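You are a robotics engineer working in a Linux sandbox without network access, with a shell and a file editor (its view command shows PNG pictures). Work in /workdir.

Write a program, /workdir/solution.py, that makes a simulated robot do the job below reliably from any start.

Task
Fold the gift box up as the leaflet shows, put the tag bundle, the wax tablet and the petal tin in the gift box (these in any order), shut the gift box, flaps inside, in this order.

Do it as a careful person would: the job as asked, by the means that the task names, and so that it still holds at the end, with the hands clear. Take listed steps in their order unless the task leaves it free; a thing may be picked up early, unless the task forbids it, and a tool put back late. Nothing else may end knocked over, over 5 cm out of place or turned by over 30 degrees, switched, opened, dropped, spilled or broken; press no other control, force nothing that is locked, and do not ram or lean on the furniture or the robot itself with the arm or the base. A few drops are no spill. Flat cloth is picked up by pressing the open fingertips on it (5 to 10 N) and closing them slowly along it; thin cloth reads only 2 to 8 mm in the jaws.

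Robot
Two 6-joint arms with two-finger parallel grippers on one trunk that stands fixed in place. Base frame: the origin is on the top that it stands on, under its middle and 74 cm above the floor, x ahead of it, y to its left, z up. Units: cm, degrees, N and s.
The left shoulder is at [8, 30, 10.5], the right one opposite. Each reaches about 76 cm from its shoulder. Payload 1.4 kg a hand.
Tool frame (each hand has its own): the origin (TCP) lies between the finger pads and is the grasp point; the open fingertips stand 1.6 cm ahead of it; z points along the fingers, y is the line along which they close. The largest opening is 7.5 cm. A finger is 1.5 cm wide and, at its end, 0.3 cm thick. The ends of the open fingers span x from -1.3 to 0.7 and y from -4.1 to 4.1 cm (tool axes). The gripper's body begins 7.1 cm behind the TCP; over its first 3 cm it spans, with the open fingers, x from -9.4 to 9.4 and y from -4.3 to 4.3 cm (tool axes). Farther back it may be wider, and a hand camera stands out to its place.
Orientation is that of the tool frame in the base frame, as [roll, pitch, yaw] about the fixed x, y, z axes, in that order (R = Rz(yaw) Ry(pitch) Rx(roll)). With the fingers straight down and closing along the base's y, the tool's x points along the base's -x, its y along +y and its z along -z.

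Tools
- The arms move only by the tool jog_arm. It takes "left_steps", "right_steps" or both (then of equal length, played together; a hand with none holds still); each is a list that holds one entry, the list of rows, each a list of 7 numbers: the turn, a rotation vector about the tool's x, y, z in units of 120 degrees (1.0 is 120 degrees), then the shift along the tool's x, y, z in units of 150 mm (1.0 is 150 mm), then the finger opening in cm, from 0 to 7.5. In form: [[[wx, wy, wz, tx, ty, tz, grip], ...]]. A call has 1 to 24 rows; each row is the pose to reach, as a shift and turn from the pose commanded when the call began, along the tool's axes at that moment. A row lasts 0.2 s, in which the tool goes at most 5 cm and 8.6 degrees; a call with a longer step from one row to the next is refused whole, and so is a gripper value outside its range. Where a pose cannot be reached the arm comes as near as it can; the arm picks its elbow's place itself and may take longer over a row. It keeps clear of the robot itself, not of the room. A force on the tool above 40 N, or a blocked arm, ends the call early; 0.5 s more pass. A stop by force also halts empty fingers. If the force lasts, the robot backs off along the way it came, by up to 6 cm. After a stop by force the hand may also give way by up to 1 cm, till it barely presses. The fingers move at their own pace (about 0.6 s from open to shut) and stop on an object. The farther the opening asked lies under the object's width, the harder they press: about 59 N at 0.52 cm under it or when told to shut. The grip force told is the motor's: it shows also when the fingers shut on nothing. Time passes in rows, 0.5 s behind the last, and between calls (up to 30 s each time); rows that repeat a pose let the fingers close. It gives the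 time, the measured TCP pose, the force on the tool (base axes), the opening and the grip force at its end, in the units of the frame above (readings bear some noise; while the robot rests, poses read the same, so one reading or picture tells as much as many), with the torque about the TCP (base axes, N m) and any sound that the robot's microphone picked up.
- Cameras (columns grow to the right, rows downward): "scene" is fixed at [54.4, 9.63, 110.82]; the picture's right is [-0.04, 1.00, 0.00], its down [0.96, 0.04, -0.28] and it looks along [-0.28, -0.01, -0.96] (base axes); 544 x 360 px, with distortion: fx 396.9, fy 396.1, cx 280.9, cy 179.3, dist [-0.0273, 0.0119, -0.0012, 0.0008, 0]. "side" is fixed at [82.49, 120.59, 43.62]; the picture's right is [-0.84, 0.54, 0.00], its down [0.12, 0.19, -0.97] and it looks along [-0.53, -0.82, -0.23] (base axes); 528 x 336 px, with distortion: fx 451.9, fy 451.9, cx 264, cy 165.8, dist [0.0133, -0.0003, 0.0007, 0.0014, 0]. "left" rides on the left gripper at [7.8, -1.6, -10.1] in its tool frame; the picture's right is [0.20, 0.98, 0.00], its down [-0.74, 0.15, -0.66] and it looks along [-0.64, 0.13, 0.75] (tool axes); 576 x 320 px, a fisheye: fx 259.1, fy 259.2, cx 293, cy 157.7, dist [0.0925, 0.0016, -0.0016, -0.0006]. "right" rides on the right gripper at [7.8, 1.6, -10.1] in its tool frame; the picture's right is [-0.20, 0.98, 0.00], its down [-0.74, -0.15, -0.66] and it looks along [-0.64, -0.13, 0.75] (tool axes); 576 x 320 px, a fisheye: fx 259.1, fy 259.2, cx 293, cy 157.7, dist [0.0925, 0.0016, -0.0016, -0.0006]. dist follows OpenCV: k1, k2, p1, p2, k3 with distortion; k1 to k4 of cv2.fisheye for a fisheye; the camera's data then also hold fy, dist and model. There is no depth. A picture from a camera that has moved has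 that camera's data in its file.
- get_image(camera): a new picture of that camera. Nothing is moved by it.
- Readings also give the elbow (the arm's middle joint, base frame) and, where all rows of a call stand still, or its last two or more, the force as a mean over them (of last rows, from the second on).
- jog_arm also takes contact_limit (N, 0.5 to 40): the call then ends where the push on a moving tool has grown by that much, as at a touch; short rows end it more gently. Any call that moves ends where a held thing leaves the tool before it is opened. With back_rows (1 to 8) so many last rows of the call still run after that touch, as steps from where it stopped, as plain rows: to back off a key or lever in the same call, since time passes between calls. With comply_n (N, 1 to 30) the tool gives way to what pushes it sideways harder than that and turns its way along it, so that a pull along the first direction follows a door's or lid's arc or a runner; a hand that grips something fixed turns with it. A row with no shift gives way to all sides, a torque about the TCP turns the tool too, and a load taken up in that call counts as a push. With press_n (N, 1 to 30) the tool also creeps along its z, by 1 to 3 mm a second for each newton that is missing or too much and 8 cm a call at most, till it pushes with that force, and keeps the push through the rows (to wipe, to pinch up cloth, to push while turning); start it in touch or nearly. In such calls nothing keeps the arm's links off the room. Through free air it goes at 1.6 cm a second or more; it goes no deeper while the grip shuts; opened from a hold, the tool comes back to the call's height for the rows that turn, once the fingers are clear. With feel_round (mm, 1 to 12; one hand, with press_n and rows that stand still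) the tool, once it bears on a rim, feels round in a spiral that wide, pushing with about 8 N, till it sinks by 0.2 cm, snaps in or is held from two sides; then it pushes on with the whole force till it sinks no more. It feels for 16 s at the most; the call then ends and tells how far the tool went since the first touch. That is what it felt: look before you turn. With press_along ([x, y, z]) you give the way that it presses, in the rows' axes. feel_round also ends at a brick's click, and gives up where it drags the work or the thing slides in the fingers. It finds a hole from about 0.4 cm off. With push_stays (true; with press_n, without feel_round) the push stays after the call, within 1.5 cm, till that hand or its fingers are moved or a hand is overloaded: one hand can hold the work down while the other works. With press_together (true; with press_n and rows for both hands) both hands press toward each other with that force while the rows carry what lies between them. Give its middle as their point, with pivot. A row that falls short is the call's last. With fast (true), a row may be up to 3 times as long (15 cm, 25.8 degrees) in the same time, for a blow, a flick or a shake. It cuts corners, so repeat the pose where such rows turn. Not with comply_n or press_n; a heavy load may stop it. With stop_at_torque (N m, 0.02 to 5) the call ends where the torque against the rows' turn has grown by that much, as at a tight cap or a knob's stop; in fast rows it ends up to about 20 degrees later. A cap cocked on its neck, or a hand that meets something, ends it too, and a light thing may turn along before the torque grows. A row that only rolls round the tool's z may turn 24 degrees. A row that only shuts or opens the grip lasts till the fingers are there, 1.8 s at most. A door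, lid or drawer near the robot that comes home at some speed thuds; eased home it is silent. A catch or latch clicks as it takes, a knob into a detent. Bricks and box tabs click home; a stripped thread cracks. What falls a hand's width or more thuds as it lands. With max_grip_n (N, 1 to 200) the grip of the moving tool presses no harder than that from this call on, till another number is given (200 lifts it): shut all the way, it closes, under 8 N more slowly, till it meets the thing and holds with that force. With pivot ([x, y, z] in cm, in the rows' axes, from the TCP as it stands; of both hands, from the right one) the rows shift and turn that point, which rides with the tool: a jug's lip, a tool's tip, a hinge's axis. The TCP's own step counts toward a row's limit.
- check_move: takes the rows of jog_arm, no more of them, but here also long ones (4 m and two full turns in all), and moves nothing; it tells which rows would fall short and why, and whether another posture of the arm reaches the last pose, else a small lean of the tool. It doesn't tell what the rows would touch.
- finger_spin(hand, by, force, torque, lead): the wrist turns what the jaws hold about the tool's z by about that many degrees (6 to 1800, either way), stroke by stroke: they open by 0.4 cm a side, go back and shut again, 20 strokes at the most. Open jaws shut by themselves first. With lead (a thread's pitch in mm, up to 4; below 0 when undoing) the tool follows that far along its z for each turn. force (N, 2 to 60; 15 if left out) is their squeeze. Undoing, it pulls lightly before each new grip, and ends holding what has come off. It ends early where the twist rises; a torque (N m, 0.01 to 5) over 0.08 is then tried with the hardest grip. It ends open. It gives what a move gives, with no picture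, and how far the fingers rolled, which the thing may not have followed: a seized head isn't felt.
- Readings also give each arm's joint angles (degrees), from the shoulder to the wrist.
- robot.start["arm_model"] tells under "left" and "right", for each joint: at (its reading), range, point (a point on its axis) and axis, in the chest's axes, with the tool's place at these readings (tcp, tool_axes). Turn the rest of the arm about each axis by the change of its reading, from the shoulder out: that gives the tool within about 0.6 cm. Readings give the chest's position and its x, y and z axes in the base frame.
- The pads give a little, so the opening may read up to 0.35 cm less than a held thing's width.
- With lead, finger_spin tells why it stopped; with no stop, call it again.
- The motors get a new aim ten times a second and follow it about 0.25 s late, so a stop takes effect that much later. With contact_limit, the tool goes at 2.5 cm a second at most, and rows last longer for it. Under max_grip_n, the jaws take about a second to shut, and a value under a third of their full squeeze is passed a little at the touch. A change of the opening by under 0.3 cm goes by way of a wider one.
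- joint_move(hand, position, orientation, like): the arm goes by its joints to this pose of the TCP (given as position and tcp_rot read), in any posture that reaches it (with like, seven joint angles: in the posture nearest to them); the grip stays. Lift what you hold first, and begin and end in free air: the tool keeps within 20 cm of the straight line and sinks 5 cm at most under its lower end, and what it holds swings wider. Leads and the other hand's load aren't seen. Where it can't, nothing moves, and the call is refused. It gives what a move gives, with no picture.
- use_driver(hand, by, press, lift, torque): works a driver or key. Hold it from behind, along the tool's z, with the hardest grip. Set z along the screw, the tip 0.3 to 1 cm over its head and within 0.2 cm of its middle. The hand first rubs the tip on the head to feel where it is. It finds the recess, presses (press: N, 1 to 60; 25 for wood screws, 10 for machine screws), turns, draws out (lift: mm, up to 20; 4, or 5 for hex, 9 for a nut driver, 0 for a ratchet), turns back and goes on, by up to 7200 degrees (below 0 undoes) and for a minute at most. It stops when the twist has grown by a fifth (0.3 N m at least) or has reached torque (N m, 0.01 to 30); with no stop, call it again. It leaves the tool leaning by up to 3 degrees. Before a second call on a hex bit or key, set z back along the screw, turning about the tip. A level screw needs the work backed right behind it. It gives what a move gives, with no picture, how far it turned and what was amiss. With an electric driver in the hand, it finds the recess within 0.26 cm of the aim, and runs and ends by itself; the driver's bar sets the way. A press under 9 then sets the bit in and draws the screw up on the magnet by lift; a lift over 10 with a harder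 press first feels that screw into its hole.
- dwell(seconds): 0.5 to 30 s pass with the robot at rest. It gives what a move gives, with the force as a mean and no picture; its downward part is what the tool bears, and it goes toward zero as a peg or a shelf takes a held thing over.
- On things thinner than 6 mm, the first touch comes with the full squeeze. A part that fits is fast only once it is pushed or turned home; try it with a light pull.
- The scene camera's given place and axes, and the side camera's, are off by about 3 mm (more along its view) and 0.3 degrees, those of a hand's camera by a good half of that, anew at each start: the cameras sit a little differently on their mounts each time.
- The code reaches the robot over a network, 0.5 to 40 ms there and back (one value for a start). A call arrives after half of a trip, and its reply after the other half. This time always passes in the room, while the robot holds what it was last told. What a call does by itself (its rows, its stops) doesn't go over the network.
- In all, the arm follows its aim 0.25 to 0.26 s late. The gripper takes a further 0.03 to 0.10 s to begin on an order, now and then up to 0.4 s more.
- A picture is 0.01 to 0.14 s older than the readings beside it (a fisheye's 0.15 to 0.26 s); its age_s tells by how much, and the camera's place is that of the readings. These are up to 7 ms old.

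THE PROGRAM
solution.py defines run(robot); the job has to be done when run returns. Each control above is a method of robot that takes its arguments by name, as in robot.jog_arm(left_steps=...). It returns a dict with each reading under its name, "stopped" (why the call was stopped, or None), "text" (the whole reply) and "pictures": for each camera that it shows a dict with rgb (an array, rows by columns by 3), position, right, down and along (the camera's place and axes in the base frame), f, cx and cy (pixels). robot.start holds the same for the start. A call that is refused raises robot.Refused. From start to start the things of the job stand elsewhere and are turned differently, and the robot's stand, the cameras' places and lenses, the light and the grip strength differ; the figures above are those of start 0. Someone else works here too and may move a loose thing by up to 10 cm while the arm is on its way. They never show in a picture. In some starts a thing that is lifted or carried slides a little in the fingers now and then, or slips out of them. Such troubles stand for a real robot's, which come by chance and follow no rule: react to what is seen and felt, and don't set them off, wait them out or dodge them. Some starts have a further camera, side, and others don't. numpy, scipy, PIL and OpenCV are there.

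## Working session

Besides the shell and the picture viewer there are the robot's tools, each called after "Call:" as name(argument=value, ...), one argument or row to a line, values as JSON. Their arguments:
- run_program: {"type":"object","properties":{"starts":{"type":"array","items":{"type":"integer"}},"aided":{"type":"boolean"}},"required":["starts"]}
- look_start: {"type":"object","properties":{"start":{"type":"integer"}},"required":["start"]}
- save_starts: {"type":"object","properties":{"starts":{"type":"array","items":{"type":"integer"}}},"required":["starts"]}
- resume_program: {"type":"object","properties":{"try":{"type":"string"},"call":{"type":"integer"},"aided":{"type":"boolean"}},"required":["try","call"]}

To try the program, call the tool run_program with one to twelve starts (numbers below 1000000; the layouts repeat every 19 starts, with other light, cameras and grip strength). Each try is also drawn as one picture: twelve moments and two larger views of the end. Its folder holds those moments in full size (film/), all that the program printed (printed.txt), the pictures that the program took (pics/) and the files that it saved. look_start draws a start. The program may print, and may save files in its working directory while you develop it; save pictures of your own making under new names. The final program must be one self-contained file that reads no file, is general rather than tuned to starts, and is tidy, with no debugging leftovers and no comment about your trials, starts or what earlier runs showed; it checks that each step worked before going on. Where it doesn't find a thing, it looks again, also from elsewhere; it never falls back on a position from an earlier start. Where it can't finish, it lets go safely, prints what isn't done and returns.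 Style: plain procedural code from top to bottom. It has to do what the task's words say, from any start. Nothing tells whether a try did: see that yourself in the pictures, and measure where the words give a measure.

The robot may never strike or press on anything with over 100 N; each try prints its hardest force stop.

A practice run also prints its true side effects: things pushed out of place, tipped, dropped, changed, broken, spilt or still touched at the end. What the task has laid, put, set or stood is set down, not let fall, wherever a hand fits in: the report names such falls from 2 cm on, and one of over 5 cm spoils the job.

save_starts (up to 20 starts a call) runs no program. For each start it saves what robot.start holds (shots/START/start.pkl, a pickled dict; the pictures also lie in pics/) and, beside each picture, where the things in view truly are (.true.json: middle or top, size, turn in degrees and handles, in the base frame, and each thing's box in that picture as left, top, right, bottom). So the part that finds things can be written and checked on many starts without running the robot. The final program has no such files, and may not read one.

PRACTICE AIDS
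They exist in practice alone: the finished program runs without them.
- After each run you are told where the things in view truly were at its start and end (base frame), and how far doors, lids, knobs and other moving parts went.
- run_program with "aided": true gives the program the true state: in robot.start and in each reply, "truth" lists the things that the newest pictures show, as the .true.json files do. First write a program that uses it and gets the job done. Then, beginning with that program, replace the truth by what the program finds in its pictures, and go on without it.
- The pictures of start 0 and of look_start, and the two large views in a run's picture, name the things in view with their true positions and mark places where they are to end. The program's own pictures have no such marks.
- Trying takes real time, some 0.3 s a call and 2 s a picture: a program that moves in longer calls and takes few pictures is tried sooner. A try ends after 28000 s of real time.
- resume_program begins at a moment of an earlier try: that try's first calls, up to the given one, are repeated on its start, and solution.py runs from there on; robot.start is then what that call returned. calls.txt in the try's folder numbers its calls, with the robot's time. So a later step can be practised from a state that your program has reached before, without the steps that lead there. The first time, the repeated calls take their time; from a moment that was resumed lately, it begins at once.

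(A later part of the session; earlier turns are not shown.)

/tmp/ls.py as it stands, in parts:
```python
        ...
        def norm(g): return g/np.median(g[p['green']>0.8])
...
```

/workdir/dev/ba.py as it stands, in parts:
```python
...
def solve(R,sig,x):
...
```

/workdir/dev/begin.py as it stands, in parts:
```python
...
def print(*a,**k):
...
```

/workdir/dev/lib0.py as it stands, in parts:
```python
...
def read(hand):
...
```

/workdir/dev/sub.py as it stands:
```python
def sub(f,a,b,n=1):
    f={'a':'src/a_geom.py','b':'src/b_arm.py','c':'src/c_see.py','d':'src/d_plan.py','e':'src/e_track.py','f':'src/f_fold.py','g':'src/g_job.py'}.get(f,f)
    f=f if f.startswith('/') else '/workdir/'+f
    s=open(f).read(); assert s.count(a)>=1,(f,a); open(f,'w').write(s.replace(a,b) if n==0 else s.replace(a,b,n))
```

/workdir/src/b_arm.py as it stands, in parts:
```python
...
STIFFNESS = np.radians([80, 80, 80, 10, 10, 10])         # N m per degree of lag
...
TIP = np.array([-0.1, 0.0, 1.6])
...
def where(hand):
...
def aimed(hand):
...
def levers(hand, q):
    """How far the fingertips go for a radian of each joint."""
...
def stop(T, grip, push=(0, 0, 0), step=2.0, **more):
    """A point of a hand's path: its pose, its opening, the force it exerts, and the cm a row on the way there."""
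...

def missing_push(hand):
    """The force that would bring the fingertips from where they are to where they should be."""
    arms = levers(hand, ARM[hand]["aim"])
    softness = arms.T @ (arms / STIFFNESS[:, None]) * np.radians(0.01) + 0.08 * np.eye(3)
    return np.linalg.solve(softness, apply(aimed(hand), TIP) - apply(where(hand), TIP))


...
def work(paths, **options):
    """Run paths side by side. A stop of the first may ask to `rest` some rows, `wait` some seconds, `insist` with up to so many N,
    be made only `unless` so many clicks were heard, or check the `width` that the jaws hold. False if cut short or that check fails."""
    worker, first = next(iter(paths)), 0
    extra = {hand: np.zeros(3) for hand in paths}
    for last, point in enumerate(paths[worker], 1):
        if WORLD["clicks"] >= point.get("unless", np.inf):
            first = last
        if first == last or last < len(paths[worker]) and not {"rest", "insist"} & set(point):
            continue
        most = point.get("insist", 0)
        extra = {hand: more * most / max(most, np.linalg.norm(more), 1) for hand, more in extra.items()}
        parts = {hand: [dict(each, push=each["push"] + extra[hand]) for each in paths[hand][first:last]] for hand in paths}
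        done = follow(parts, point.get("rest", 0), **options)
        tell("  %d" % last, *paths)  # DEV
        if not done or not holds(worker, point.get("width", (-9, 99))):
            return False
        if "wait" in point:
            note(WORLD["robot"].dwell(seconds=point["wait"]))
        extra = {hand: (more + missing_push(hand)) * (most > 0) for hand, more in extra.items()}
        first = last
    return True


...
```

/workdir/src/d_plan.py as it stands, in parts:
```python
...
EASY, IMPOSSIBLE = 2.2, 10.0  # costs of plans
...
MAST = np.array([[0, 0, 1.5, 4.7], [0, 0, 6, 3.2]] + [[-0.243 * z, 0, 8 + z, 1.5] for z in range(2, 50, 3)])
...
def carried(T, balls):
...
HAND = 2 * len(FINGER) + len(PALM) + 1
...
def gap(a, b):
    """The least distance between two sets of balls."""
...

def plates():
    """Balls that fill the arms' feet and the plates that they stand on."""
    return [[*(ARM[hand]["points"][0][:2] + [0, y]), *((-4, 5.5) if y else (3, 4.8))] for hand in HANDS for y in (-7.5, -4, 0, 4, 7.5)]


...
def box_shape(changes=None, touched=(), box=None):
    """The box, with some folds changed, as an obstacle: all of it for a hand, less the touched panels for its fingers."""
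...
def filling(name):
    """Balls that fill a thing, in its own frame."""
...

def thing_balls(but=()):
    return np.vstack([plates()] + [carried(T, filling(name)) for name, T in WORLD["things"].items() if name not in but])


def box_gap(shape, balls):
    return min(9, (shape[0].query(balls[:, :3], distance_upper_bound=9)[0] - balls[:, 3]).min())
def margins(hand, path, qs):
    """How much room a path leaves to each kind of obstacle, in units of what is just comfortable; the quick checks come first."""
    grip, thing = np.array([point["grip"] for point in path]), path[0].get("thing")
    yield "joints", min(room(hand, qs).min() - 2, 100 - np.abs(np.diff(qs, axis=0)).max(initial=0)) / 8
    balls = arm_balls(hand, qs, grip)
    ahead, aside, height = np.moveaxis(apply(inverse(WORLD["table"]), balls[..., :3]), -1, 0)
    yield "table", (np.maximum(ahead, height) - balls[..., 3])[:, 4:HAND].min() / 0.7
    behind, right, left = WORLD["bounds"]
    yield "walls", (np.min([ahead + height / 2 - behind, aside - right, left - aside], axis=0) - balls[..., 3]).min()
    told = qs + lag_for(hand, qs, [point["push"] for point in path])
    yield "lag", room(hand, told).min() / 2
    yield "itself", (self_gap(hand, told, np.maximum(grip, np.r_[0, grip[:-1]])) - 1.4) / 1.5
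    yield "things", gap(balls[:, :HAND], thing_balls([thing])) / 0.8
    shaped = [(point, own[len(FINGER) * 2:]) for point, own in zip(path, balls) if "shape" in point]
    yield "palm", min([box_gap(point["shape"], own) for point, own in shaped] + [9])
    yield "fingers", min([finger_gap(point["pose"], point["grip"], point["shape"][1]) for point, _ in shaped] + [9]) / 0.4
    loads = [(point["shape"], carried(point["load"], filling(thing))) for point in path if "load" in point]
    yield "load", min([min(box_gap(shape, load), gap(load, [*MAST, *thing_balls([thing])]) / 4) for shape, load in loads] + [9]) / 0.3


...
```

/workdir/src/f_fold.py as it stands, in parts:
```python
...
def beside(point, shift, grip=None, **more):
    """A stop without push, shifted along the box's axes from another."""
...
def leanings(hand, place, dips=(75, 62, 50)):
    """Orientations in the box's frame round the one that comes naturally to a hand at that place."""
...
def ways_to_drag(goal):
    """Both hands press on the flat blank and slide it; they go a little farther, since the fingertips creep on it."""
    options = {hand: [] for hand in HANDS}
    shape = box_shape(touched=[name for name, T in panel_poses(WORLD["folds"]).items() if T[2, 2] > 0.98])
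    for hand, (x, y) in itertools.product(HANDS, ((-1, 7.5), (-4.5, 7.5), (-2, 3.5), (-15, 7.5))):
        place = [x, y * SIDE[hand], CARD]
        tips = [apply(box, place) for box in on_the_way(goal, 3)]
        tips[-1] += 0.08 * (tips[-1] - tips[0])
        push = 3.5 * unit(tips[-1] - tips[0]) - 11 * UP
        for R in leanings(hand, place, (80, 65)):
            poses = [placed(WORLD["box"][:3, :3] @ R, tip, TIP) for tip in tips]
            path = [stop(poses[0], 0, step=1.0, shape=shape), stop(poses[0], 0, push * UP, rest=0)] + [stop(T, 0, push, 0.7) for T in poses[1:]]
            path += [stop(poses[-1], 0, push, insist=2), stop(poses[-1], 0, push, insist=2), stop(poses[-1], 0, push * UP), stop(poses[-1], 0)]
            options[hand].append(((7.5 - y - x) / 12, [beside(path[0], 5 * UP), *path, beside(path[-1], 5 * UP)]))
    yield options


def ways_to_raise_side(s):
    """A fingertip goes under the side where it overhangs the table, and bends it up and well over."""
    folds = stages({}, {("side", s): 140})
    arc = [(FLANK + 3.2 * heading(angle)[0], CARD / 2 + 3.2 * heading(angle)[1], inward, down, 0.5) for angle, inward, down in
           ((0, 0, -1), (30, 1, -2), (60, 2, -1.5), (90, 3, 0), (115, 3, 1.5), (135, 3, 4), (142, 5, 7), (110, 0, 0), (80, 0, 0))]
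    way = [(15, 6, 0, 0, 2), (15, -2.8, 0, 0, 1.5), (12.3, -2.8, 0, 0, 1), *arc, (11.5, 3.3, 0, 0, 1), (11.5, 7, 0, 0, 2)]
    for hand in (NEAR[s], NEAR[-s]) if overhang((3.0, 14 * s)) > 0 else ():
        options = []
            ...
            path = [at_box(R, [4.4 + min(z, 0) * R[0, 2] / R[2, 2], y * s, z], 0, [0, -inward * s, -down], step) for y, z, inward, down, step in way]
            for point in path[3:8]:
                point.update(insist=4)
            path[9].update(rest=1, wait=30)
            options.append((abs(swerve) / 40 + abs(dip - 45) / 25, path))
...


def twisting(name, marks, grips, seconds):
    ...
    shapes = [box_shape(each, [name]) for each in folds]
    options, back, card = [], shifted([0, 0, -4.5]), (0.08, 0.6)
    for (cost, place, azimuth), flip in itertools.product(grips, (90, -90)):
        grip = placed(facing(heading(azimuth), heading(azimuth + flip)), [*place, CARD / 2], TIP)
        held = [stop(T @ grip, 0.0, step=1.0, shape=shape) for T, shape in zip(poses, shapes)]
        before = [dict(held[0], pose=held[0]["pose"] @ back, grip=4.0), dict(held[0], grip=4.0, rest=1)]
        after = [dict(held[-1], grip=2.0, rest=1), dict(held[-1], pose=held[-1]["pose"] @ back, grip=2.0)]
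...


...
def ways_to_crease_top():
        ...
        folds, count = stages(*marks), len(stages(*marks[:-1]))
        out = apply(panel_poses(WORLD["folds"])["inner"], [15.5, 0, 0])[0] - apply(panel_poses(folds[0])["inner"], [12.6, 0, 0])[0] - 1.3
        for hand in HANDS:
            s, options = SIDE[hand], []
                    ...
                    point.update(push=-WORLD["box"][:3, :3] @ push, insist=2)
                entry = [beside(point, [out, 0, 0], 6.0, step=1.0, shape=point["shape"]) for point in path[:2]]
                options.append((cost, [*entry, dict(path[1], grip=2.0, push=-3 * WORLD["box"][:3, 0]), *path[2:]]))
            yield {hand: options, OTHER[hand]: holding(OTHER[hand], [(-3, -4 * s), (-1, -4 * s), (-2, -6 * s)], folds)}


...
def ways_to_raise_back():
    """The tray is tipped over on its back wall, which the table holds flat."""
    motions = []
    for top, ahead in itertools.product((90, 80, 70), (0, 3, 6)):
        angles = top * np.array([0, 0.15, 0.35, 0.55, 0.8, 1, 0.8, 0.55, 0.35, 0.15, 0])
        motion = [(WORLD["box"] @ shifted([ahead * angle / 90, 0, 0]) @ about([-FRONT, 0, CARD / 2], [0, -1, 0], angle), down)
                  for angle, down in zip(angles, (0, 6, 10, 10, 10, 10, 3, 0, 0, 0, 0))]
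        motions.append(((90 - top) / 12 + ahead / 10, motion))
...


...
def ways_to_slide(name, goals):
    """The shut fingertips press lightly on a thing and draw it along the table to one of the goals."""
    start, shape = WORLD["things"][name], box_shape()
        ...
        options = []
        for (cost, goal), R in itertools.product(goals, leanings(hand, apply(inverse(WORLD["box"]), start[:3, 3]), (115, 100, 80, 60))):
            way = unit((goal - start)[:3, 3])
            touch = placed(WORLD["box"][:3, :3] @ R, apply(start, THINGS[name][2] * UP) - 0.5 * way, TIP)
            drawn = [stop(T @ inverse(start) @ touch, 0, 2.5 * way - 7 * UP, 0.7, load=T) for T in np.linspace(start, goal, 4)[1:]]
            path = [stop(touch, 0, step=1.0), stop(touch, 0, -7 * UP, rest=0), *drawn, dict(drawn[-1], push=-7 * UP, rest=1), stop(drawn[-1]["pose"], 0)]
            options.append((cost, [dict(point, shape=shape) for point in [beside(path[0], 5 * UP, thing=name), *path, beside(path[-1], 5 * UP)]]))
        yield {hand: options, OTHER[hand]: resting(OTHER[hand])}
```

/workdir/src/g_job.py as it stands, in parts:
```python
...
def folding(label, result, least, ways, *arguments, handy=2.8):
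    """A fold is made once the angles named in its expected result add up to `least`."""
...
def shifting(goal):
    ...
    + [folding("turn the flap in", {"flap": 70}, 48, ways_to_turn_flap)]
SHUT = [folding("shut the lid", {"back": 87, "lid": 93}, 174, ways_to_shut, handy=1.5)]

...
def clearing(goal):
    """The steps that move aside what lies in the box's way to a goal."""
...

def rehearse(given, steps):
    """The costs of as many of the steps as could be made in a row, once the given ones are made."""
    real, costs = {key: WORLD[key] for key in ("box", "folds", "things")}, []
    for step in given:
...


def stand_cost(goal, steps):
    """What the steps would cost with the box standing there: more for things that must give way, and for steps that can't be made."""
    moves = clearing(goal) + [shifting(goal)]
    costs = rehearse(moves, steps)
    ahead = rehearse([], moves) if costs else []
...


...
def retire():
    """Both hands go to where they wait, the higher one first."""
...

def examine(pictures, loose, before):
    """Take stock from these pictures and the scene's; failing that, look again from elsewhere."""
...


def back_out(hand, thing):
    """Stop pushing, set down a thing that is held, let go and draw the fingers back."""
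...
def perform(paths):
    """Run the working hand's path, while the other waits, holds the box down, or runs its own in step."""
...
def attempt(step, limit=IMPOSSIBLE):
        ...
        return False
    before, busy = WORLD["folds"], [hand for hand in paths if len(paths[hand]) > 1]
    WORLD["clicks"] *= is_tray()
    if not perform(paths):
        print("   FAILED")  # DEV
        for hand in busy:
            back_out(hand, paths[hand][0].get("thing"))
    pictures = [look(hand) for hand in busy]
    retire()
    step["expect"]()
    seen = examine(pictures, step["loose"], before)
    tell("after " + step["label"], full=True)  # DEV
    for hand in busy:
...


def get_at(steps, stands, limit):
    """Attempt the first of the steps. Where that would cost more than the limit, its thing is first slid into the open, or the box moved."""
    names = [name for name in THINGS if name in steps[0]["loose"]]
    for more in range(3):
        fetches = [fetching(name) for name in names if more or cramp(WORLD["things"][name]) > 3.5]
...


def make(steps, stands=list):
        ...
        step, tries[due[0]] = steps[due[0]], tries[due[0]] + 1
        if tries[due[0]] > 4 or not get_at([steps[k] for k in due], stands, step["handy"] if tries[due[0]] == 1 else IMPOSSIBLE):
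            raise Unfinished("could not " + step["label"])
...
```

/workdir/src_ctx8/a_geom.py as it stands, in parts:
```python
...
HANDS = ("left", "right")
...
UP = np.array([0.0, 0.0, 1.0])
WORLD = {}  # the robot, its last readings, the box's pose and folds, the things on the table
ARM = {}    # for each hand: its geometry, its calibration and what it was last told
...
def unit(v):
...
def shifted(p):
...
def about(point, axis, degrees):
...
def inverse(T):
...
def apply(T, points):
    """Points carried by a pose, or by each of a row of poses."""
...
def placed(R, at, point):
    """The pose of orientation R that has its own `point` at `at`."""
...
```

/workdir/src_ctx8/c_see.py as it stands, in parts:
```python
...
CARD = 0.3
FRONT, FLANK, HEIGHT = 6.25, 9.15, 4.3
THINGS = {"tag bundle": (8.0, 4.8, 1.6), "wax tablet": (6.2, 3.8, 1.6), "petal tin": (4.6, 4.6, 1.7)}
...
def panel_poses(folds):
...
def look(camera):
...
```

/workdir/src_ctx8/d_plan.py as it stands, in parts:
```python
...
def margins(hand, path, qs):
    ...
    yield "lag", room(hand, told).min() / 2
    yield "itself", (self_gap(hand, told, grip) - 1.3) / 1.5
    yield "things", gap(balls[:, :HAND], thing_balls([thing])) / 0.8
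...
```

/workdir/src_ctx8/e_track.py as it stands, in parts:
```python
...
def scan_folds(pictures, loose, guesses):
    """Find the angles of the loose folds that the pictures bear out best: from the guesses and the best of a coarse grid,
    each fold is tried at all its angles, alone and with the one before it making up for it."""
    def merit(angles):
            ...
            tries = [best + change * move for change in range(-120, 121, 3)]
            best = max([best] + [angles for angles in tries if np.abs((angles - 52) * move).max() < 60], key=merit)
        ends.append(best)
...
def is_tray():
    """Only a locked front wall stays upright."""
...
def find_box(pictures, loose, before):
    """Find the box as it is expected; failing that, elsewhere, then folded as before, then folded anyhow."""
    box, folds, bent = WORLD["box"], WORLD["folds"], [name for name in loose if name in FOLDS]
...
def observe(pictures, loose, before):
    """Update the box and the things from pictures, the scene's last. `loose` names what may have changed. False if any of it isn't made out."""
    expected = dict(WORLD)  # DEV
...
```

```bash
cd /workdir; export OMP_NUM_THREADS=1; cp -r src src_ctx9; cat > /tmp/e.py <<'E'
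exec(open('/workdir/dev/sub.py').read())
sub('d','''def plates():
    """Balls that fill the arms' feet and the plates that they stand on."""
    return [[*(ARM[hand]["points"][0][:2] + [0, y]), *((-4, 5.5) if y else (3, 4.8))] for hand in HANDS for y in (-7.5, -4, 0, 4, 7.5)]
''','''def plates():
    """Balls that fill the arms' feet and the plates that they stand on."""
    return [[*(ARM[hand]["points"][0][:2] + [0, y]), 3, 3.1] for hand in HANDS for y in np.linspace(-7.3, 7.3, 5)]
''')
sub('d','''    return np.vstack([plates()] + [carried(T, filling(name)) for name, T in WORLD["things"].items() if name not in but])''',
'''    return [carried(T, filling(name)) for name, T in WORLD["things"].items() if name not in but]''')
sub('d','''    yield "things", gap(balls[:, :HAND], thing_balls([thing])) / 0.8''','''    others = np.vstack([plates()[2::5], *thing_balls([thing])])
    yield "things", gap(balls[:, :HAND], others) / 0.8''')
sub('d','''gap(load, [*MAST, *thing_balls([thing])])''','''gap(load, [*MAST, *others])''')
sub('d','''def thing_balls(but=()):
    return [carried(T, filling(name)) for name, T in WORLD["things"].items() if name not in but]


''','')
sub('d','''*thing_balls([thing])])''','''*(carried(T, filling(name)) for name, T in WORLD["things"].items() if name != thing)])''')
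sub('d','''- 1.4) / 1.5''','''- 1.3) / 1.5''')
# insisting along some axes only
sub('b','''def missing_push(hand):
    """The force that would bring the fingertips from where they are to where they should be."""
    arms = levers(hand, ARM[hand]["aim"])
    softness = arms.T @ (arms / STIFFNESS[:, None]) * np.radians(0.01) + 0.08 * np.eye(3)
    return np.linalg.solve(softness, apply(aimed(hand), TIP) - apply(where(hand), TIP))''',
'''def missing_push(hand, axes):
    """The force that would bring the fingertips from where they are to where they should be, along those axes."""
    arms = levers(hand, ARM[hand]["aim"]) * axes
    softness = arms.T @ (arms / STIFFNESS[:, None]) * np.radians(0.01) + 0.08 * np.eye(3)
    return np.linalg.solve(softness, (apply(aimed(hand), TIP) - apply(where(hand), TIP)) * axes)''')
sub('b','''more * most / max(most, np.linalg.norm(more), 1)''','''more * most / max(np.max(most), np.linalg.norm(more), 1)''')
sub('b','''{hand: (more + missing_push(hand)) * (most > 0) for''','''{hand: more + missing_push(hand, np.sign(most)) for''')
sub('f','''        tips[-1] += 0.08 * (tips[-1] - tips[0])
        push = 3.5 * unit(tips[-1] - tips[0]) - 11 * UP
        for R in leanings(hand, place, (80, 65)):
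            poses = [placed(WORLD["box"][:3, :3] @ R, tip, TIP) for tip in tips]
            path = [stop(poses[0], 0, step=1.0, shape=shape), stop(poses[0], 0, push * UP, rest=0)] + [stop(T, 0, push, 0.7) for T in poses[1:]]
            path += [stop(poses[-1], 0, push, insist=2), stop(poses[-1], 0, push, insist=2), stop(poses[-1], 0, push * UP), stop(poses[-1], 0)]
            options[hand].append(((7.5 - y - x) / 12, [beside(path[0], 5 * UP), *path, beside(path[-1], 5 * UP)]))''',
'''        tips[-1] += 0.05 * (tips[-1] - tips[0])
        push = 4 * unit(tips[-1] - tips[0]) - 10 * UP
        for R in leanings(hand, place, (85, 74, 62)):
            poses = [placed(WORLD["box"][:3, :3] @ R, tip, TIP) for tip in tips]
            path = [stop(poses[0], 0, step=1.0, shape=shape), stop(poses[0], 0, push * UP, rest=0)]
            path += [stop(T, 0, push, 0.7, insist=np.array([6, 6, 0])) for T in poses[1:] + 3 * poses[-1:]]
            path += [stop(poses[-1], 0, push * UP), stop(poses[-1], 0)]
            cost = (7.5 - y - x) / 12 + 6 * (1 + R[2, 2]) + max(0, -R[2, 0])
            options[hand].append((cost, [beside(path[0], 5 * UP), *path, beside(path[-1], 5 * UP)]))''')
sub('f','''way = [(15, 6, 0, 0, 2), (15, -2.8''','''way = [(15, 6, 0, 0, 2), (15, 1.6, 0, 0, 1.5), (15, -2.8''')
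sub('f','''path[3:8]:
                point.update(insist=4)
            path[9]''','''path[4:9]:
                point.update(insist=4)
            path[10]''')
sub('f','''    options, back, card = [], shifted([0, 0, -4.5]), (0.08, 0.6)
''','''    options, back, card = [], shifted([0, 0, -4.5]), (0.08, 0.6)
    now, shape = WORLD["box"] @ panel_poses(WORLD["folds"])[name], box_shape()
''')
sub('f','''        before = [dict(held[0], pose=held[0]["pose"] @ back, grip=4.0), dict(held[0], grip=4.0, rest=1)]''',
'''        entry = placed(held[0]["pose"][:3, :3], apply(now @ grip, TIP), TIP)
        before = [stop(entry @ back, 4.0, shape=shape), stop(entry, 4.0, step=1.0, shape=shape, rest=1)]''')
sub('f','''        out = apply(panel_poses(WORLD["folds"])["inner"], [15.5, 0, 0])[0] - apply(panel_poses(folds[0])["inner"], [12.6, 0, 0])[0] - 1.3
''','''        out = apply(panel_poses(WORLD["folds"])["inner"], [15.5, 0, 0])[0] - apply(panel_poses(folds[0])["inner"], [12.6, 0, 0])[0] - 1.3
''')
sub('f','''                entry = [beside(point, [out, 0, 0], 6.0, step=1.0, shape=point["shape"]) for point in path[:2]]
                options.append((cost, [*entry, dict(path[1], grip=2.0, push=-3 * WORLD["box"][:3, 0]), *path[2:]]))''',
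'''                entry = [beside(path[2], [out, 0, up], 6.0, step=1.0, shape=path[2]["shape"]) for up in (4.5, 0)]
                options.append((cost, [*entry, stop(path[2]["pose"], 2.0, -3 * WORLD["box"][:3, 0], 1.0, rest=1), *path[2:]]))''')
sub('f','''    """The tray is tipped over on its back wall, which the table holds flat."""
    motions = []
''','''    """The tray is tipped over on its back wall, which the table holds flat, and comes back far enough ahead for the rising lid to clear the mast."""
    motions, clear = [], np.clip(32 + inverse(WORLD["box"])[0, 3], 0, 3.5) * np.repeat([0, 1, 0], [6, 4, 1])
''')
sub('f','''        motion = [(WORLD["box"] @ shifted([ahead * angle / 90, 0, 0]) @ about([-FRONT, 0, CARD / 2], [0, -1, 0], angle), down)
                  for angle, down in zip(angles, (0, 6, 10, 10, 10, 10, 3, 0, 0, 0, 0))]''',
'''        motion = [(WORLD["box"] @ shifted([x, 0, 0]) @ about([-FRONT, 0, CARD / 2], [0, -1, 0], angle), down)
                  for x, angle, down in zip(np.maximum(ahead * angles / 90, clear), angles, (0, 6, 10, 10, 10, 10, 1, 0, 0, 0, 0))]''')
sub('g','''174, ways_to_shut''','''169, ways_to_shut''')
sub('g','''    moves = clearing(goal) + [shifting(goal)]
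''','''    moves = [] if goal is WORLD["box"] else clearing(goal) + [shifting(goal)]
''')
sub('g','''    if not perform(paths):
        print("   FAILED")  # DEV
        for hand in busy:
            back_out(hand, paths[hand][0].get("thing"))
    pictures = [look(hand) for hand in busy]
    retire()
    step["expect"]()
    seen = examine(pictures, step["loose"], before)
''','''    if perform(paths):
        step["expect"]()
    else:
        print("   FAILED")  # DEV
        for hand in busy:
            back_out(hand, paths[hand][0].get("thing"))
    pictures = [look(hand) for hand in busy]
    retire()
    seen = examine(pictures, step["loose"], before)
''')
sub('g',''', stands, step["handy"] if tries[due[0]] == 1 else IMPOSSIBLE):''',''', stands):''')
sub('g','''def get_at(steps, stands, limit):
    """Attempt the first of the steps. Where that would cost more than the limit, its thing is first slid into the open, or the box moved."""
    names = [name for name in THINGS if name in steps[0]["loose"]]
''','''def get_at(steps, stands):
    """Attempt the first of the steps. Where that isn't handy, its thing is first slid into the open, or the box moved."""
    names, limit = [name for name in THINGS if name in steps[0]["loose"]], steps[0]["handy"]
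''')
E
python3 /tmp/e.py; grep -n "thing_balls" -r src dev/*.py; cat src/c_see.py | sed -n 1,260p
```

```text
# ---------------------------------------------------------------- the box and the cameras

# The box's frame: origin under the middle of its floor, x to the front wall, y to the left side, z up.
CARD = 0.3
FRONT, FLANK, HEIGHT = 6.25, 9.15, 4.3
THINGS = {"tag bundle": (8.0, 4.8, 1.6), "wax tablet": (6.2, 3.8, 1.6), "petal tin": (4.6, 4.6, 1.7)}
# Corners of a finger (y from its pad outward) and of half the gripper's body, as the hand's own camera sees them.
FINGER_CORNERS = np.array([[0.3, 0, 1.6], [-0.6, 0, 1.6], [-0.6, 0.4, 1.6], [0.6, 0, -6.5], [0.6, 2.2, -4.2], [0.6, 2.2, -6.5], [-9, 0, -5], [-3, 2.2, -3]])
PALM_CORNERS = np.array([[0.8, 0, -6.4], [0.8, 4.5, -6.4], [0.8, 4.5, -12], [0.8, 0, -12]])


def mirrored(half):
    return half + [(x, -y) for x, y in half[::-1]]


def cut_pattern():
    """For each panel: its parent, a point and the direction of its crease, and its outline when flat."""
    panels = {
        "floor": (None, (0, 0), (1, 0), mirrored([(FRONT, FLANK), (-FRONT, FLANK)])),
        "front": ("floor", (FRONT, 0), (0, -1), mirrored([(10.55, 9.3), (FRONT, 9.3)])),
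        "top": ("front", (10.55, 0), (0, -1), mirrored([(11.25, 8.85), (10.55, 8.85)])),
        "inner": ("top", (11.25, 0), (0, -1),
                  mirrored([(15.22, 3.4), (15.5, 3.6), (15.5, 6.5), (15.22, 6.7), (15.22, 8.65), (11.25, 8.85)])),
        "back": ("floor", (-FRONT, 0), (0, 1), mirrored([(-FRONT, 9.3), (-10.55, 9.3)])),
        "lid": ("back", (-10.55, 0), (0, 1), mirrored([(-10.55, 8.7), (-22.1, 8.7)])),
        "flap": ("lid", (-22.1, 0), (0, 1), mirrored([(-22.1, 8.1), (-25.48, 7.0)])),
    }
    for s in (1, -1):
        for name, parent, point, axis, outline in (
            ("side", "floor", (0, FLANK * s), (s, 0), [(5.9, FLANK), (5.9, 13.45), (-5.9, 13.45), (-5.9, FLANK)]),
            ("front ear", ("side", s), (5.9, 0), (0, -1), [(11.4, 9.6), (11.4, 12.2), (9.5, 13.2), (5.9, 13.2), (5.9, 9.6)]),
            ("back ear", ("side", s), (-5.9, 0), (0, 1), [(-5.9, 9.6), (-5.9, 13.2), (-9, 13.2), (-10.8, 12.2), (-10.8, 9.6)]),
            ("wing", "lid", (0, 8.7 * s), (s, 0),
             [(-11.1, 8.7), (-11.8, 10.1), (-13.3, 11.35), (-15.2, 12.08), (-20.1, 12.08), (-21.25, 8.7)]),
        ):
            panels[name, s] = (parent, point, axis, [(x, y * s) for x, y in outline])
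    return panels


PANELS = cut_pattern()


def panel_poses(folds):
    poses = {}
    for name, (parent, point, axis, _) in PANELS.items():
        poses[name] = poses.get(parent, np.eye(4)) @ about([*point, CARD / 2], [*axis, 0], folds.get(name, 0))
    return poses


def panel_map():
    """The flat blank at a pixel a millimetre, with its origin in the middle: the number of the panel there, or -1."""
    numbers = np.full((641, 641), -1, np.int32)
    for number, panel in enumerate(PANELS.values()):
        cv2.fillPoly(numbers, [np.int32(np.round(np.array(panel[3]) * 160 + 5120))], number, shift=4)
    return numbers


def panel_at(x, y):
    return PANEL_MAP[tuple((np.clip(10 * part, -320, 320) + 320.5).astype(int) for part in (y, x))]


def rim_points():
    """Points along the flat panels' outlines: the number of their panel, their place, and the way out of the panel."""
    rows = []
    for number, panel in enumerate(PANELS.values()):
        corners = np.array([[x, y, CARD / 2] for x, y in panel[3]])
        for a, b in zip(corners, np.roll(corners, -1, 0)):
            count, out = round(np.linalg.norm(b - a) / 0.45), unit(np.cross(b - a, UP) * cv2.contourArea(np.float32(panel[3]), True))
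            rows += [(number, a + (b - a) * (k + 0.5) / count, out) for k in range(count)]
    return map(np.array, zip(*rows))


def panel_grid(number, outline):
    """Points all over a flat panel."""
    x, y = np.mgrid[-26:16:0.7, -14:14:0.7]
    inside = panel_at(x, y) == number
    return np.array([[*spot, CARD / 2] for spot in [*zip(x[inside], y[inside]), *outline, *RIM[RIM_PANEL == number, :2]]])


PANEL_MAP = panel_map()
RIM_PANEL, RIM, RIM_OUT = rim_points()
IS_CUT = panel_at(*(RIM + 0.14 * RIM_OUT).T[:2]) < 0
GRIDS = {name: panel_grid(number, panel[3]) for number, (name, panel) in enumerate(PANELS.items())}


@functools.lru_cache(4)
def folded_rim(folds):
    poses = np.array(list(panel_poses(dict(folds)).values()))
    return poses, np.einsum("nij,nj->ni", poses[RIM_PANEL, :3, :3], RIM) + poses[RIM_PANEL, :3, 3]


def box_rim():
    """Where the panels and the points of their rims are."""
    poses, points = folded_rim(tuple(WORLD["folds"].items()))
    return WORLD["box"] @ poses, apply(WORLD["box"], points)


def given_camera(picture):
    R = np.column_stack([picture["right"], picture["down"], picture["along"]])
    return pose(Rotation.from_matrix(R).as_matrix(), picture["position"])


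def place_camera(picture, slack=np.zeros(6)):
    """Note where a picture was truly taken from, given the slack in the joints at that moment."""
    name, picture["slack"] = picture["camera"], slack
    if name in HANDS:
        picture["pose"] = true_pose(name, picture["joints"] + slack - ARM[name]["slack"]) @ ARM[name]["mount"] @ nudge(ARM[name]["errors"][9:])
    else:
        picture["pose"] = given_camera(picture) @ nudge(WORLD["slip"])


def project(picture, points):
    c = (np.asarray(points, float) - picture["pose"][:3, 3]) @ picture["pose"][:3, :3]
    k = picture.get("dist", np.zeros(5))
    if picture.get("model") == "fisheye":
        r = np.hypot(c[..., 0], c[..., 1]) + 1e-9
        t = np.arctan2(r, c[..., 2])
        t2 = np.minimum(t * t, 2.5)
        scale = t * (1 + t2 * (k[0] + t2 * (k[1] + t2 * (k[2] + t2 * k[3])))) / r
        x, y = c[..., 0] * scale, c[..., 1] * scale
    else:
        a, b = c[..., 0] / c[..., 2], c[..., 1] / c[..., 2]
        r2 = np.minimum(a * a + b * b, 2.0)
        scale = 1 + r2 * (k[0] + r2 * (k[1] + r2 * k[4]))
        x = a * scale + 2 * k[2] * a * b + k[3] * (r2 + 2 * a * a)
        y = b * scale + k[2] * (r2 + 2 * b * b) + 2 * k[3] * a * b
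    return np.stack([picture["f"] * x + picture["cx"], picture.get("fy", picture["f"]) * y + picture["cy"]], -1)


def sample(image, pixels):
    pixels = pixels.astype(np.float32)
    return cv2.remap(image, pixels[..., 0], pixels[..., 1], cv2.INTER_LINEAR, borderMode=cv2.BORDER_CONSTANT)


def develop(picture, camera):
    """Add to a picture what the measurements need: how green each pixel is, and the arm's posture."""
    smooth = cv2.GaussianBlur(picture["rgb"].astype(np.float32), (0, 0), 0.7)
    excess = np.maximum(smooth[..., 1] - smooth[..., 0], 0)
    green = excess / (smooth[..., 1] + smooth[..., 0] + 12)
    green /= np.median(green[green > 0.12]) if (green > 0.12).any() else 1.0
    picture = dict(picture, camera=camera, smooth=smooth, green=np.minimum(green, 1),
                   cues=np.dstack([np.minimum(green, 1) / 0.7, np.log(excess + 3) / 0.4]))
    if camera in HANDS:
        tool = given_camera(picture) @ inverse(ARM[camera]["mount"])
        picture["joints"] = solve_chain(camera, tool) - PLAY * ARM[camera]["lead"] / FRICTION
    place_camera(picture)
    picture["clear"] = not_robot(picture)
    picture["card"] = cv2.resize((2 * picture["green"] - 1) * picture["clear"], None, fx=0.5, fy=0.5, interpolation=cv2.INTER_AREA)
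    return picture


def not_robot(picture):
    """1 on the pixels that the robot does not hide."""
    name, camera, mask = picture["camera"], picture["pose"], np.ones(picture["green"].shape, np.float32)
    balls = np.vstack([MAST] + [arm_balls(hand, read_joints(hand), ARM[hand]["grip"]) for hand in HANDS if hand != name])
    circle = turn(UP, np.arange(0, 360, 30))[:, :, 0]
    for *centre, radius in balls:
        ray = centre - camera[:3, 3]
        if ray @ camera[:3, 2] > radius:
            ring = centre + (radius + 1.0) * circle @ facing(ray, camera[:3, 0]).T
            cv2.fillPoly(mask, [np.int32(project(picture, ring))], 0)
    for s in (1, -1) * (name in HANDS):
        finger = (FINGER_CORNERS + [0, WORLD["readings"][name + "_width"] / 2, 0]) * [1, s, 1]
        for corners in (finger, PALM_CORNERS * [1, s, 1]):
            cv2.fillPoly(mask, [cv2.convexHull(np.int32(project(picture, apply(camera @ inverse(ARM[name]["mount"]), corners))))], 0)
    return cv2.erode(mask, np.ones((13, 13)) if name in HANDS else np.ones((3, 3)), borderValue=0)


def look(camera):
    return develop(note(WORLD["robot"].get_image(camera=camera))["pictures"][camera], camera)


def expected_edges(picture):
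    """The rim points that should show in a picture, as a step from the card to the background or as a brown cut between green on both sides.
    For each: its number, pixel and normal, the length it stands for, and how far along the normal to find green twice, no green, and the edge."""
    camera, (poses, points) = picture["pose"], box_rim()
    pixels = project(picture, points)
    index = np.flatnonzero(sample(picture["clear"], pixels[None])[0] > 0.5)
    rays, axes = points[index] - camera[:3, 3], poses[RIM_PANEL[index], :3, :3]
    distance, out = np.linalg.norm(rays, axis=1), np.einsum("nij,nj->ni", axes, RIM_OUT[index])
    along = np.cross(axes[..., 2], out)
    aside = np.cross(rays, along)
    aside /= np.linalg.norm(aside, axis=1, keepdims=True)
    half = CARD / 2 * np.abs((axes[..., 2] * aside).sum(1)) * picture["f"] / distance
    probes = rays + np.multiply.outer([-1, 0, 1], ((half + 1.5) * distance / picture["f"])[:, None] * aside)
    eyes = np.float32(apply(inverse(poses), camera[:3, 3]).T[..., None, None])
    ways = np.float32(np.tensordot(poses[:, :3, :3].T, probes, (1, 2)))
    depth = (np.float32([0, CARD])[:, None, None, None] - eyes[2]) / (ways[2] + 1e-9)
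    hit = (panel_at(eyes[0] + depth * ways[0], eyes[1] + depth * ways[1]) == np.arange(len(poses))[:, None, None]) & (depth > 0)
    hidden = (hit[:, :, 1] & (depth[:, :, 1] < 1 - 0.5 / distance) & (np.arange(len(poses))[:, None] != RIM_PANEL[index])).any((0, 1))
    (before, _, beyond), cut = hit.any((0, 1)), IS_CUT[index] & ((out * rays).sum(1) < 0)
    step, line = before != beyond, before & beyond & cut & (half > 0.35)
    ahead = project(picture, points[index] + 0.45 * along) - pixels[index]
    length = np.linalg.norm(ahead, axis=1) + 1e-9
    normals = ahead[:, ::-1] * [-1, 1] * (np.where(before, 1, -1) / length)[:, None]
    inside = np.where(cut, -half, half) - 3
    offsets = np.where(line, [-half - 4, half + 4, 0 * half, 0 * half], [inside, inside, half + 2.5, half]).T
    index, pixels, normals, length, offsets = (part[(step | line) & ~hidden] for part in (index, pixels[index], normals, length, offsets))
    crowding = np.maximum(0, 1 - cdist(pixels, pixels) / 6) @ length / 6
    return index, pixels, normals, length / np.maximum(crowding, 1), offsets


def edge_strength(picture, spots, normals, offsets):
    """How much the picture looks like the expected edges, 0 to 1, when each is moved to each of its spots."""
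    a, b, c = (sample(picture["cues"], spots + (normals * offsets[:, k, None])[:, None]) for k in range(3))
    step, line = np.moveaxis(np.minimum(a, b) - c, 2, 0)
    return np.where(offsets[:, 1:2] > offsets[:, :1], line, step).clip(0, 1)


def agreement(picture):
    """How many pixels of the expected edges the picture bears out, and how many there are: of all, and of the outline alone."""
    index, pixels, normals, length, offsets = expected_edges(picture)
    spots = pixels[:, None] + np.array([[-1], [0], [1]]) * normals[:, None] * (2 if picture["camera"] in HANDS else 0.5)
    seen = edge_strength(picture, spots, normals, offsets).max(1) if len(index) else 0
    return np.array([[(part * seen).sum(), part.sum()] for part in (length, length * (offsets[:, 0] == offsets[:, 1]))])


def find_edges(picture, reach):
    """Look across the expected edges, `reach` pixels each way: the rim points whose edge is found, where, their normals and weights."""
    index, pixels, normals, length, offsets = expected_edges(picture)
    if len(index) == 0:
        return index, pixels, normals, length
    tried, each, line = np.arange(-reach, reach + 0.01, 0.5), np.arange(len(index)), offsets[:, 1:2] > offsets[:, :1]
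    spots = pixels[:, None] + tried[:, None] * normals[:, None]
    inner, outer = (sample(picture["smooth"], spots + (normals * np.where(line, side * (offsets[:, 1:2] - 3), offsets[:, 3:] + side))[:, None])
                    for side in (-0.5, 0.5))
    peaks = np.where(line, 200 + (inner + outer) @ [1, -1, 0], (outer - inner) @ [0.7, 0.15, 0.15])
    score = (edge_strength(picture, spots, normals, offsets) > 0.7) * peaks * np.exp(-0.5 * (tried / reach) ** 2)
    best = np.clip(score.argmax(1), 1, len(tried) - 2)
    for _ in range(6):
        best = np.clip(best + peaks[each[:, None], best[:, None] + [-1, 0, 1]].argmax(1) - 1, 1, len(tried) - 2)
    a, b, c = peaks[each, best - 1], peaks[each, best], peaks[each, best + 1]
    offset = tried[best] + 0.5 * np.clip(0.5 * (a - c) / np.minimum(a - 2 * b + c, -1e-6), -1, 1)
    found = score.max(1) > 2
    return index[found], (pixels + offset[:, None] * normals)[found], normals[found], length[found] / 12


def fit_outline(pictures, adopt, guess, prior, spread, slack, reaches):
    """Tune values, which adopt(values) puts into effect, and the slack in the joints at each hand's picture,
    till the box's rims lie on their edges in the pictures."""
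    slacks = np.ravel([picture["slack"] for picture in pictures if picture["camera"] in HANDS])
    values, prior, spread = np.r_[guess, slacks], np.r_[prior, 0 * slacks], np.r_[spread, 0 * slacks + slack]

    def apply_values(x):
        adopt(x[:len(guess)])
        each = iter(x[len(guess):].reshape(-1, 6))
        for picture in pictures:
            place_camera(picture, next(each) if picture["camera"] in HANDS else np.zeros(6))

    def misses(x):
        apply_values(x)
        points = box_rim()[1]
        return np.concatenate([((project(picture, points[index]) - pixels) * normals).sum(1)
                               for picture, (index, pixels, normals, _) in zip(pictures, edges)])

    for reach in reaches:
        apply_values(values)
        spans = [reach if picture["camera"] in HANDS else max(2, reach / 3) for picture in pictures]
        edges = list(map(find_edges, pictures, spans))
```

```bash
cd /workdir; export OMP_NUM_THREADS=1; grep -H "moved(" runs/04[5-8]*/diag.txt runs/050*/diag.txt | grep -v "see box" | sed -E 's/runs.//; s/.diag.txt//; s/ sl[lr].*//' | awk '{match($0,/moved\(([^)]*)\)/); split(substr($0,RSTART+6,RLENGTH-7),a," "); if (a[1]^2+a[2]^2>1.5) print}'; V=2 W=150 A=430 B=456 dev/sum.sh 050_start24
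cat > /tmp/e.py <<'E'
exec(open('/workdir/dev/sub.py').read())
sub('g','''    before, busy = WORLD["folds"], [hand for hand in paths if len(paths[hand]) > 1]
    WORLD["clicks"] *= is_tray()
    if perform(paths):
        step["expect"]()
    else:
        print("   FAILED")  # DEV
''','''    before, busy = state(), [hand for hand in paths if len(paths[hand]) > 1]
    WORLD["clicks"] *= is_tray()
    performed, other = perform(paths), before["folds"]
    step["expect"]()
    if not performed:
        print("   FAILED")  # DEV
        other = WORLD["folds"]
        WORLD.update(before)
''')
sub('g','''examine(pictures, step["loose"], before)''','''examine(pictures, step["loose"], other)''')
sub('g','''def rehearse(given, steps):''','''def state():
    return {key: WORLD[key] for key in ("box", "folds", "things")}


def rehearse(given, steps):''')
sub('g','''{key: WORLD[key] for key in ("box", "folds", "things")}, []''','''state(), []''')
s=open('/workdir/src/g_job.py').read(); s=s.replace('loose, before','loose, other'); open('/workdir/src/g_job.py','w').write(s)
s=open('/workdir/src/e_track.py').read(); s=s.replace('with the one before it','with the one BEFORE it').replace('then folded as before','then with the other folds').replace('before','other').replace('BEFORE','before')
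s=s.replace('np.abs((angles - 52) * move).max() < 60','np.abs((angles - 49) * move).max() < 63')
s=s.replace('''names what may have changed. False if any''','''names what may have changed,
    and `other` the folds that the box may have instead of the expected ones. False if any''')
open('/workdir/src/e_track.py','w').write(s)
sub('g','''    + [folding("turn an ear in", {(ear, s): 81}, 62, ways_to_turn_ear, (ear, s)) for s in (1, -1) for ear in ("front ear", "back ear")] \\''',
'''    + [dict(folding("turn an ear in", {(ear, s): 81}, 62, ways_to_turn_ear, (ear, s)), loose=[("side", s), (ear, s)])
       for s in (1, -1) for ear in ("front ear", "back ear")] \\''')
sub('f','''        for (cost, goal), R in itertools.product(goals, leanings(hand, apply(inverse(WORLD["box"]), start[:3, 3]), (115, 100, 80, 60))):
            way = unit((goal - start)[:3, 3])
            touch = placed(WORLD["box"][:3, :3] @ R, apply(start, THINGS[name][2] * UP) - 0.5 * way, TIP)
''','''        for (cost, goal), share, R in itertools.product(goals, (0, 1), leanings(hand, apply(inverse(WORLD["box"]), start[:3, 3]), (115, 100, 80, 60))):
            way = unit((goal - start)[:3, 3])
            rim = max(apply(start, filling(name)[:, :3] + 0.9 * UP), key=lambda spot: spot @ way - abs(np.cross(spot - start[:3, 3], way)[2]) / 2)
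            touch = placed(WORLD["box"][:3, :3] @ R, share * rim + (1 - share) * apply(start, THINGS[name][2] * UP) - 0.4 * way, TIP)
''')
sub('f','''            options.append((cost, [dict(point, shape=shape) for point in [beside''','''            options.append((cost + share, [dict(point, shape=shape) for point in [beside''')
sub('f','''press lightly on a thing and draw''','''press lightly on a thing's middle, or else on its leading rim, and draw''')
E
python3 /tmp/e.py; cat dev/dryall.sh dev/drysum.sh; cat dev/dry.py
```

```text
050_start23:[528] see LID,FLAP 0.97 LID=85 FLAP=88 moved(1.4 -0.4 0.3)
050_start31:[74] see S+ 0.97 S+=1 moved(0.1 -1.6 -4.7)
050_start34:[362] see BW,LID 0.73 BW=40 LID=-72 moved(-4.6 -1.3 -2.3) ERR box(-2.56 -0.66 -0.5) FW 81/89 BE+ 114/84 W+ -13/1
== 050_start24
[432] see box .94 slr(.1 -.2 -.3) ERR box(.05 -.02 -.1)
[432] move: FLAP=72 W+=85
PLAN put tag bundle in 3.08 | l az-3 dip75 cam177 itself .2 fingers .4 load 1.4 | r az68 dip73 cam-116 joints 1.2 | gap 3.6
[436] see tag .93 sll(-.0 -.1 .2) ERR box(.09 -.06 -.2) tag(-.1 -.1 -1)
[437] 2: | l tip(-.5 -23.3 .6) d(-.2 .1 -.0) F(1 0 2)
[438] 3: | l tip(-.3 -23.4 .7) d(-.1 .1 .1) F(-8 6 1) w4.74
 [439] stopped in row 13 (left hand): held thing left tool; commanded pose is now measured one
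[440] 12: | l tip(-.2 4.6 5.4) d(-.1 -.3 -.5) F(7 0 1) w3.63
 FAILED
 resync left [ .87 -.07 .21 .03 .66 -.48]
[447] see tag .93 sll(-.2 -.1 -.4) ERR box(.09 -.06 -.3) tag(-.1 .0 -2)
[447] put tag bundle in: FLAP=72 W+=85
PLAN put tag bundle in 2.55 | r az177 dip90 cam-3 walls .9 itself .3 fingers .4 | l az62 dip71 cam-115 joints 1.5 | gap 14.9
[450] see tag .93 slr(.3 -.0 .0) ERR box(.03 .03 -.0) tag(.0 .2 -1)
[451] 2: | r tip(1.9 -14.7 .2) d(.0 -.1 -.1) F(-1 -0 2)
[452] 3: | r tip(2.0 -14.6 .4) d(.1 .0 -.0) F(-4 0 0) w4.74
[453] 12: | r tip(.0 5.0 5.7) d(.0 -.0 -.0) F(4 -6 -3) w4.74
[454] 14: | r tip(.0 4.9 .5) d(.0 -.2 -.2) F(-3 0 6) w4.74
[455] 15: | r tip(.0 5.1 .6) d(.0 .1 -.1) F(2 -5 -1) w5.33
[456] 16: | r tip(.0 4.8 7.4) d(.1 -.1 -.2) F(1 0 -4) w5.33
#!/bin/bash
export OMP_NUM_THREADS=1 OPENBLAS_NUM_THREADS=1; cd /workdir; mkdir -p /tmp/dry; rm -f /tmp/dry/*
echo ${@:-$(seq 0 18)} | tr ' ' '\n' | xargs -P2 -I{} sh -c 'python3 dev/dry.py {} > /tmp/dry/{}.txt 2>&1'
for f in $(ls /tmp/dry/*.txt | sort -V); do grep -v '^==' $f | sed -E 's/ +rehearse.*//' | tr -d '\n' | sed -E 's/(raise a side|turn an ear in|raise front wa|crease front w|lock inner wal) [012]\.[0-9][lr]; //g; s/move box withi/mv/g; s/turn a wing in/W/g; s/turn flap in/F/g; s/raise back wal/B/g; s/ bundle?| tablet?| tin ?//g; s/Done: the gift.*shut\./DONE /' | cut -c1-${W:-420}; echo; done
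# dry run of the job against an ideal kinematic robot; every step succeeds. usage: dry.py starts...
exec(open('/workdir/dev/lay.py').read())
class R:
    calls=0
    def jog_arm(s,**k):
        r={'text':'time','stopped':None}; s.calls+=1
        for h in HANDS:
            T=chain(h,ARM[h]['aim'])[0]
            r[h+'_position']=T[:3,3]; r[h+'_tcp_rot']=Rotation.from_matrix(T[:3,:3]).as_euler('xyz',degrees=True); r[h+'_width']=ARM[h]['grip']
        return r
    dwell=jog_arm
def note(r): WORLD['readings'].update(r); return r
tell=lambda *a,**k:None
holds=lambda *a:True
look=lambda c:{'camera':c,'slack':np.zeros(6)}
_perform=perform; LAST={}
def perform(paths):
    p=next(iter(paths.values())); LAST.clear()
    if 'thing' in p[0]: LAST[p[0]['thing']]=p[-3]['pose']@inverse(p[2]['pose'])@WORLD['things'][p[0]['thing']]
    return _perform(paths)
def observe(p,loose,before):
    if LAST: WORLD['things']={**WORLD['things'],**LAST}; LAST.clear()
    WORLD['clicks']=2*is_tray(); WORLD['folds']={k:np.float64(v+np.random.normal(0,1.5)*(k in loose)) for k,v in WORLD['folds'].items()}
    if 'back' in loose and WORLD['folds']['lid']<50: WORLD['folds']['back']=np.random.uniform(33,50)
    if 'box' in loose: move_box(WORLD['box']@on_table(*np.random.normal(0,[.35,.35,.8])))
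    return True
if '-v' not in sys.argv:
    def show(label,cost,paths): print('%s %.1f%s;'%(label.replace('the ','')[:14],cost,next(iter(paths))[0] if paths else ''),end=' ',flush=True)
_approach=approach; BAD={}
def approach(step,limit):
    p=_approach(step,limit)
    if p: BAD.clear()
    else: BAD[step['label']]=step
    return p
def blame():
    print('\n  AT',WORLD['box'][:2,3],round(yaw_of(WORLD['box'])),{k[:3]:v[:2,3].round().tolist() for k,v in WORLD['things'].items()},np.round(WORLD['bounds']),WORLD['folds']['back'].round())
    for l,step in BAD.items():
        for o in list(step['ways']())[:2]:
            h=next(iter(o)); v=list(o[h]); why('%s n%d'%(l[:12],len(v)),h,v[::1+len(v)//300],1)
    pickle.dump((ARM,{k:v for k,v in WORLD.items() if k!='robot'}),open('/tmp/dry/%d.pkl'%s,'wb'))
_reach=reach
def reach(h,g,limit=IMPOSSIBLE):
    r=_reach(h,g,limit)
    if not r: pickle.dump((ARM,{k:v for k,v in WORLD.items() if k!='robot'},h,g),open('/tmp/reach%d.pkl'%s,'wb'))
    return r
for s in [int(a) for a in sys.argv[1:] if a.isdigit()]:
    t=time.time(); world(s); WORLD['robot']=R(); retire(); print('== START',s)
    survey=lambda r:None; R.Refused=KeyboardInterrupt; run(WORLD['robot'])
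    if BAD: blame()
    print('RESULT',s,'%.0fs'%(time.time()-t),WORLD['robot'].calls,flush=True)
```

```bash
cd /workdir; dev/dryall.sh 0 1 2 3 6 12; sh dev/drysum.sh
```

```text
raise a side inf; Traceback (most recent call last):  File "/workdir/dev/dry.py", line 48, in <module>    survey=lambda r:None; R.Refused=KeyboardInterrupt; run(WORLD['robot'])                                                       ~~~^^^^^^^^^^^^^^^^  File "g_job", line 360, in run  File "g_job", line 319, in make  File "g_job", line 310, in get_at  File "g_job", line 158, in relocate  File "d_plan", line 190, in che

raise a side inf; Traceback (most recent call last):  File "/workdir/dev/dry.py", line 48, in <module>    survey=lambda r:None; R.Refused=KeyboardInterrupt; run(WORLD['robot'])                                                       ~~~^^^^^^^^^^^^^^^^  File "g_job", line 360, in run  File "g_job", line 319, in make  File "g_job", line 310, in get_at  File "g_job", line 158, in relocate  File "d_plan", line 190, in che

raise a side inf; Traceback (most recent call last):  File "/workdir/dev/dry.py", line 48, in <module>    survey=lambda r:None; R.Refused=KeyboardInterrupt; run(WORLD['robot'])                                                       ~~~^^^^^^^^^^^^^^^^  File "g_job", line 360, in run  File "g_job", line 319, in make  File "g_job", line 310, in get_at  File "g_job", line 158, in relocate  File "d_plan", line 190, in che

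raise a side inf; Traceback (most recent call last):  File "/workdir/dev/dry.py", line 48, in <module>    survey=lambda r:None; R.Refused=KeyboardInterrupt; run(WORLD['robot'])                                                       ~~~^^^^^^^^^^^^^^^^  File "g_job", line 360, in run  File "g_job", line 319, in make  File "g_job", line 310, in get_at  File "g_job", line 158, in relocate  File "d_plan", line 190, in che

raise a side inf; Traceback (most recent call last):  File "/workdir/dev/dry.py", line 48, in <module>    survey=lambda r:None; R.Refused=KeyboardInterrupt; run(WORLD['robot'])                                                       ~~~^^^^^^^^^^^^^^^^  File "g_job", line 360, in run  File "g_job", line 319, in make  File "g_job", line 310, in get_at  File "g_job", line 158, in relocate  File "d_plan", line 190, in che

raise a side inf; Traceback (most recent call last):  File "/workdir/dev/dry.py", line 48, in <module>    survey=lambda r:None; R.Refused=KeyboardInterrupt; run(WORLD['robot'])                                                       ~~~^^^^^^^^^^^^^^^^  File "g_job", line 360, in run  File "g_job", line 319, in make  File "g_job", line 310, in get_at  File "g_job", line 158, in relocate  File "d_plan", line 190, in che
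```

```bash
cd /workdir; tail -4 /tmp/dry/0.txt; grep -n "plates()\[2" src/d_plan.py
```

```text
  File "d_plan", line 190, in cheapest
  File "g_job", line 158, in <genexpr>
  File "g_job", line 153, in stand_cost
ValueError: max() iterable argument is empty
118:    others = np.vstack([plates()[2::5], *(carried(T, filling(name)) for name, T in WORLD["things"].items() if name != thing)])
```

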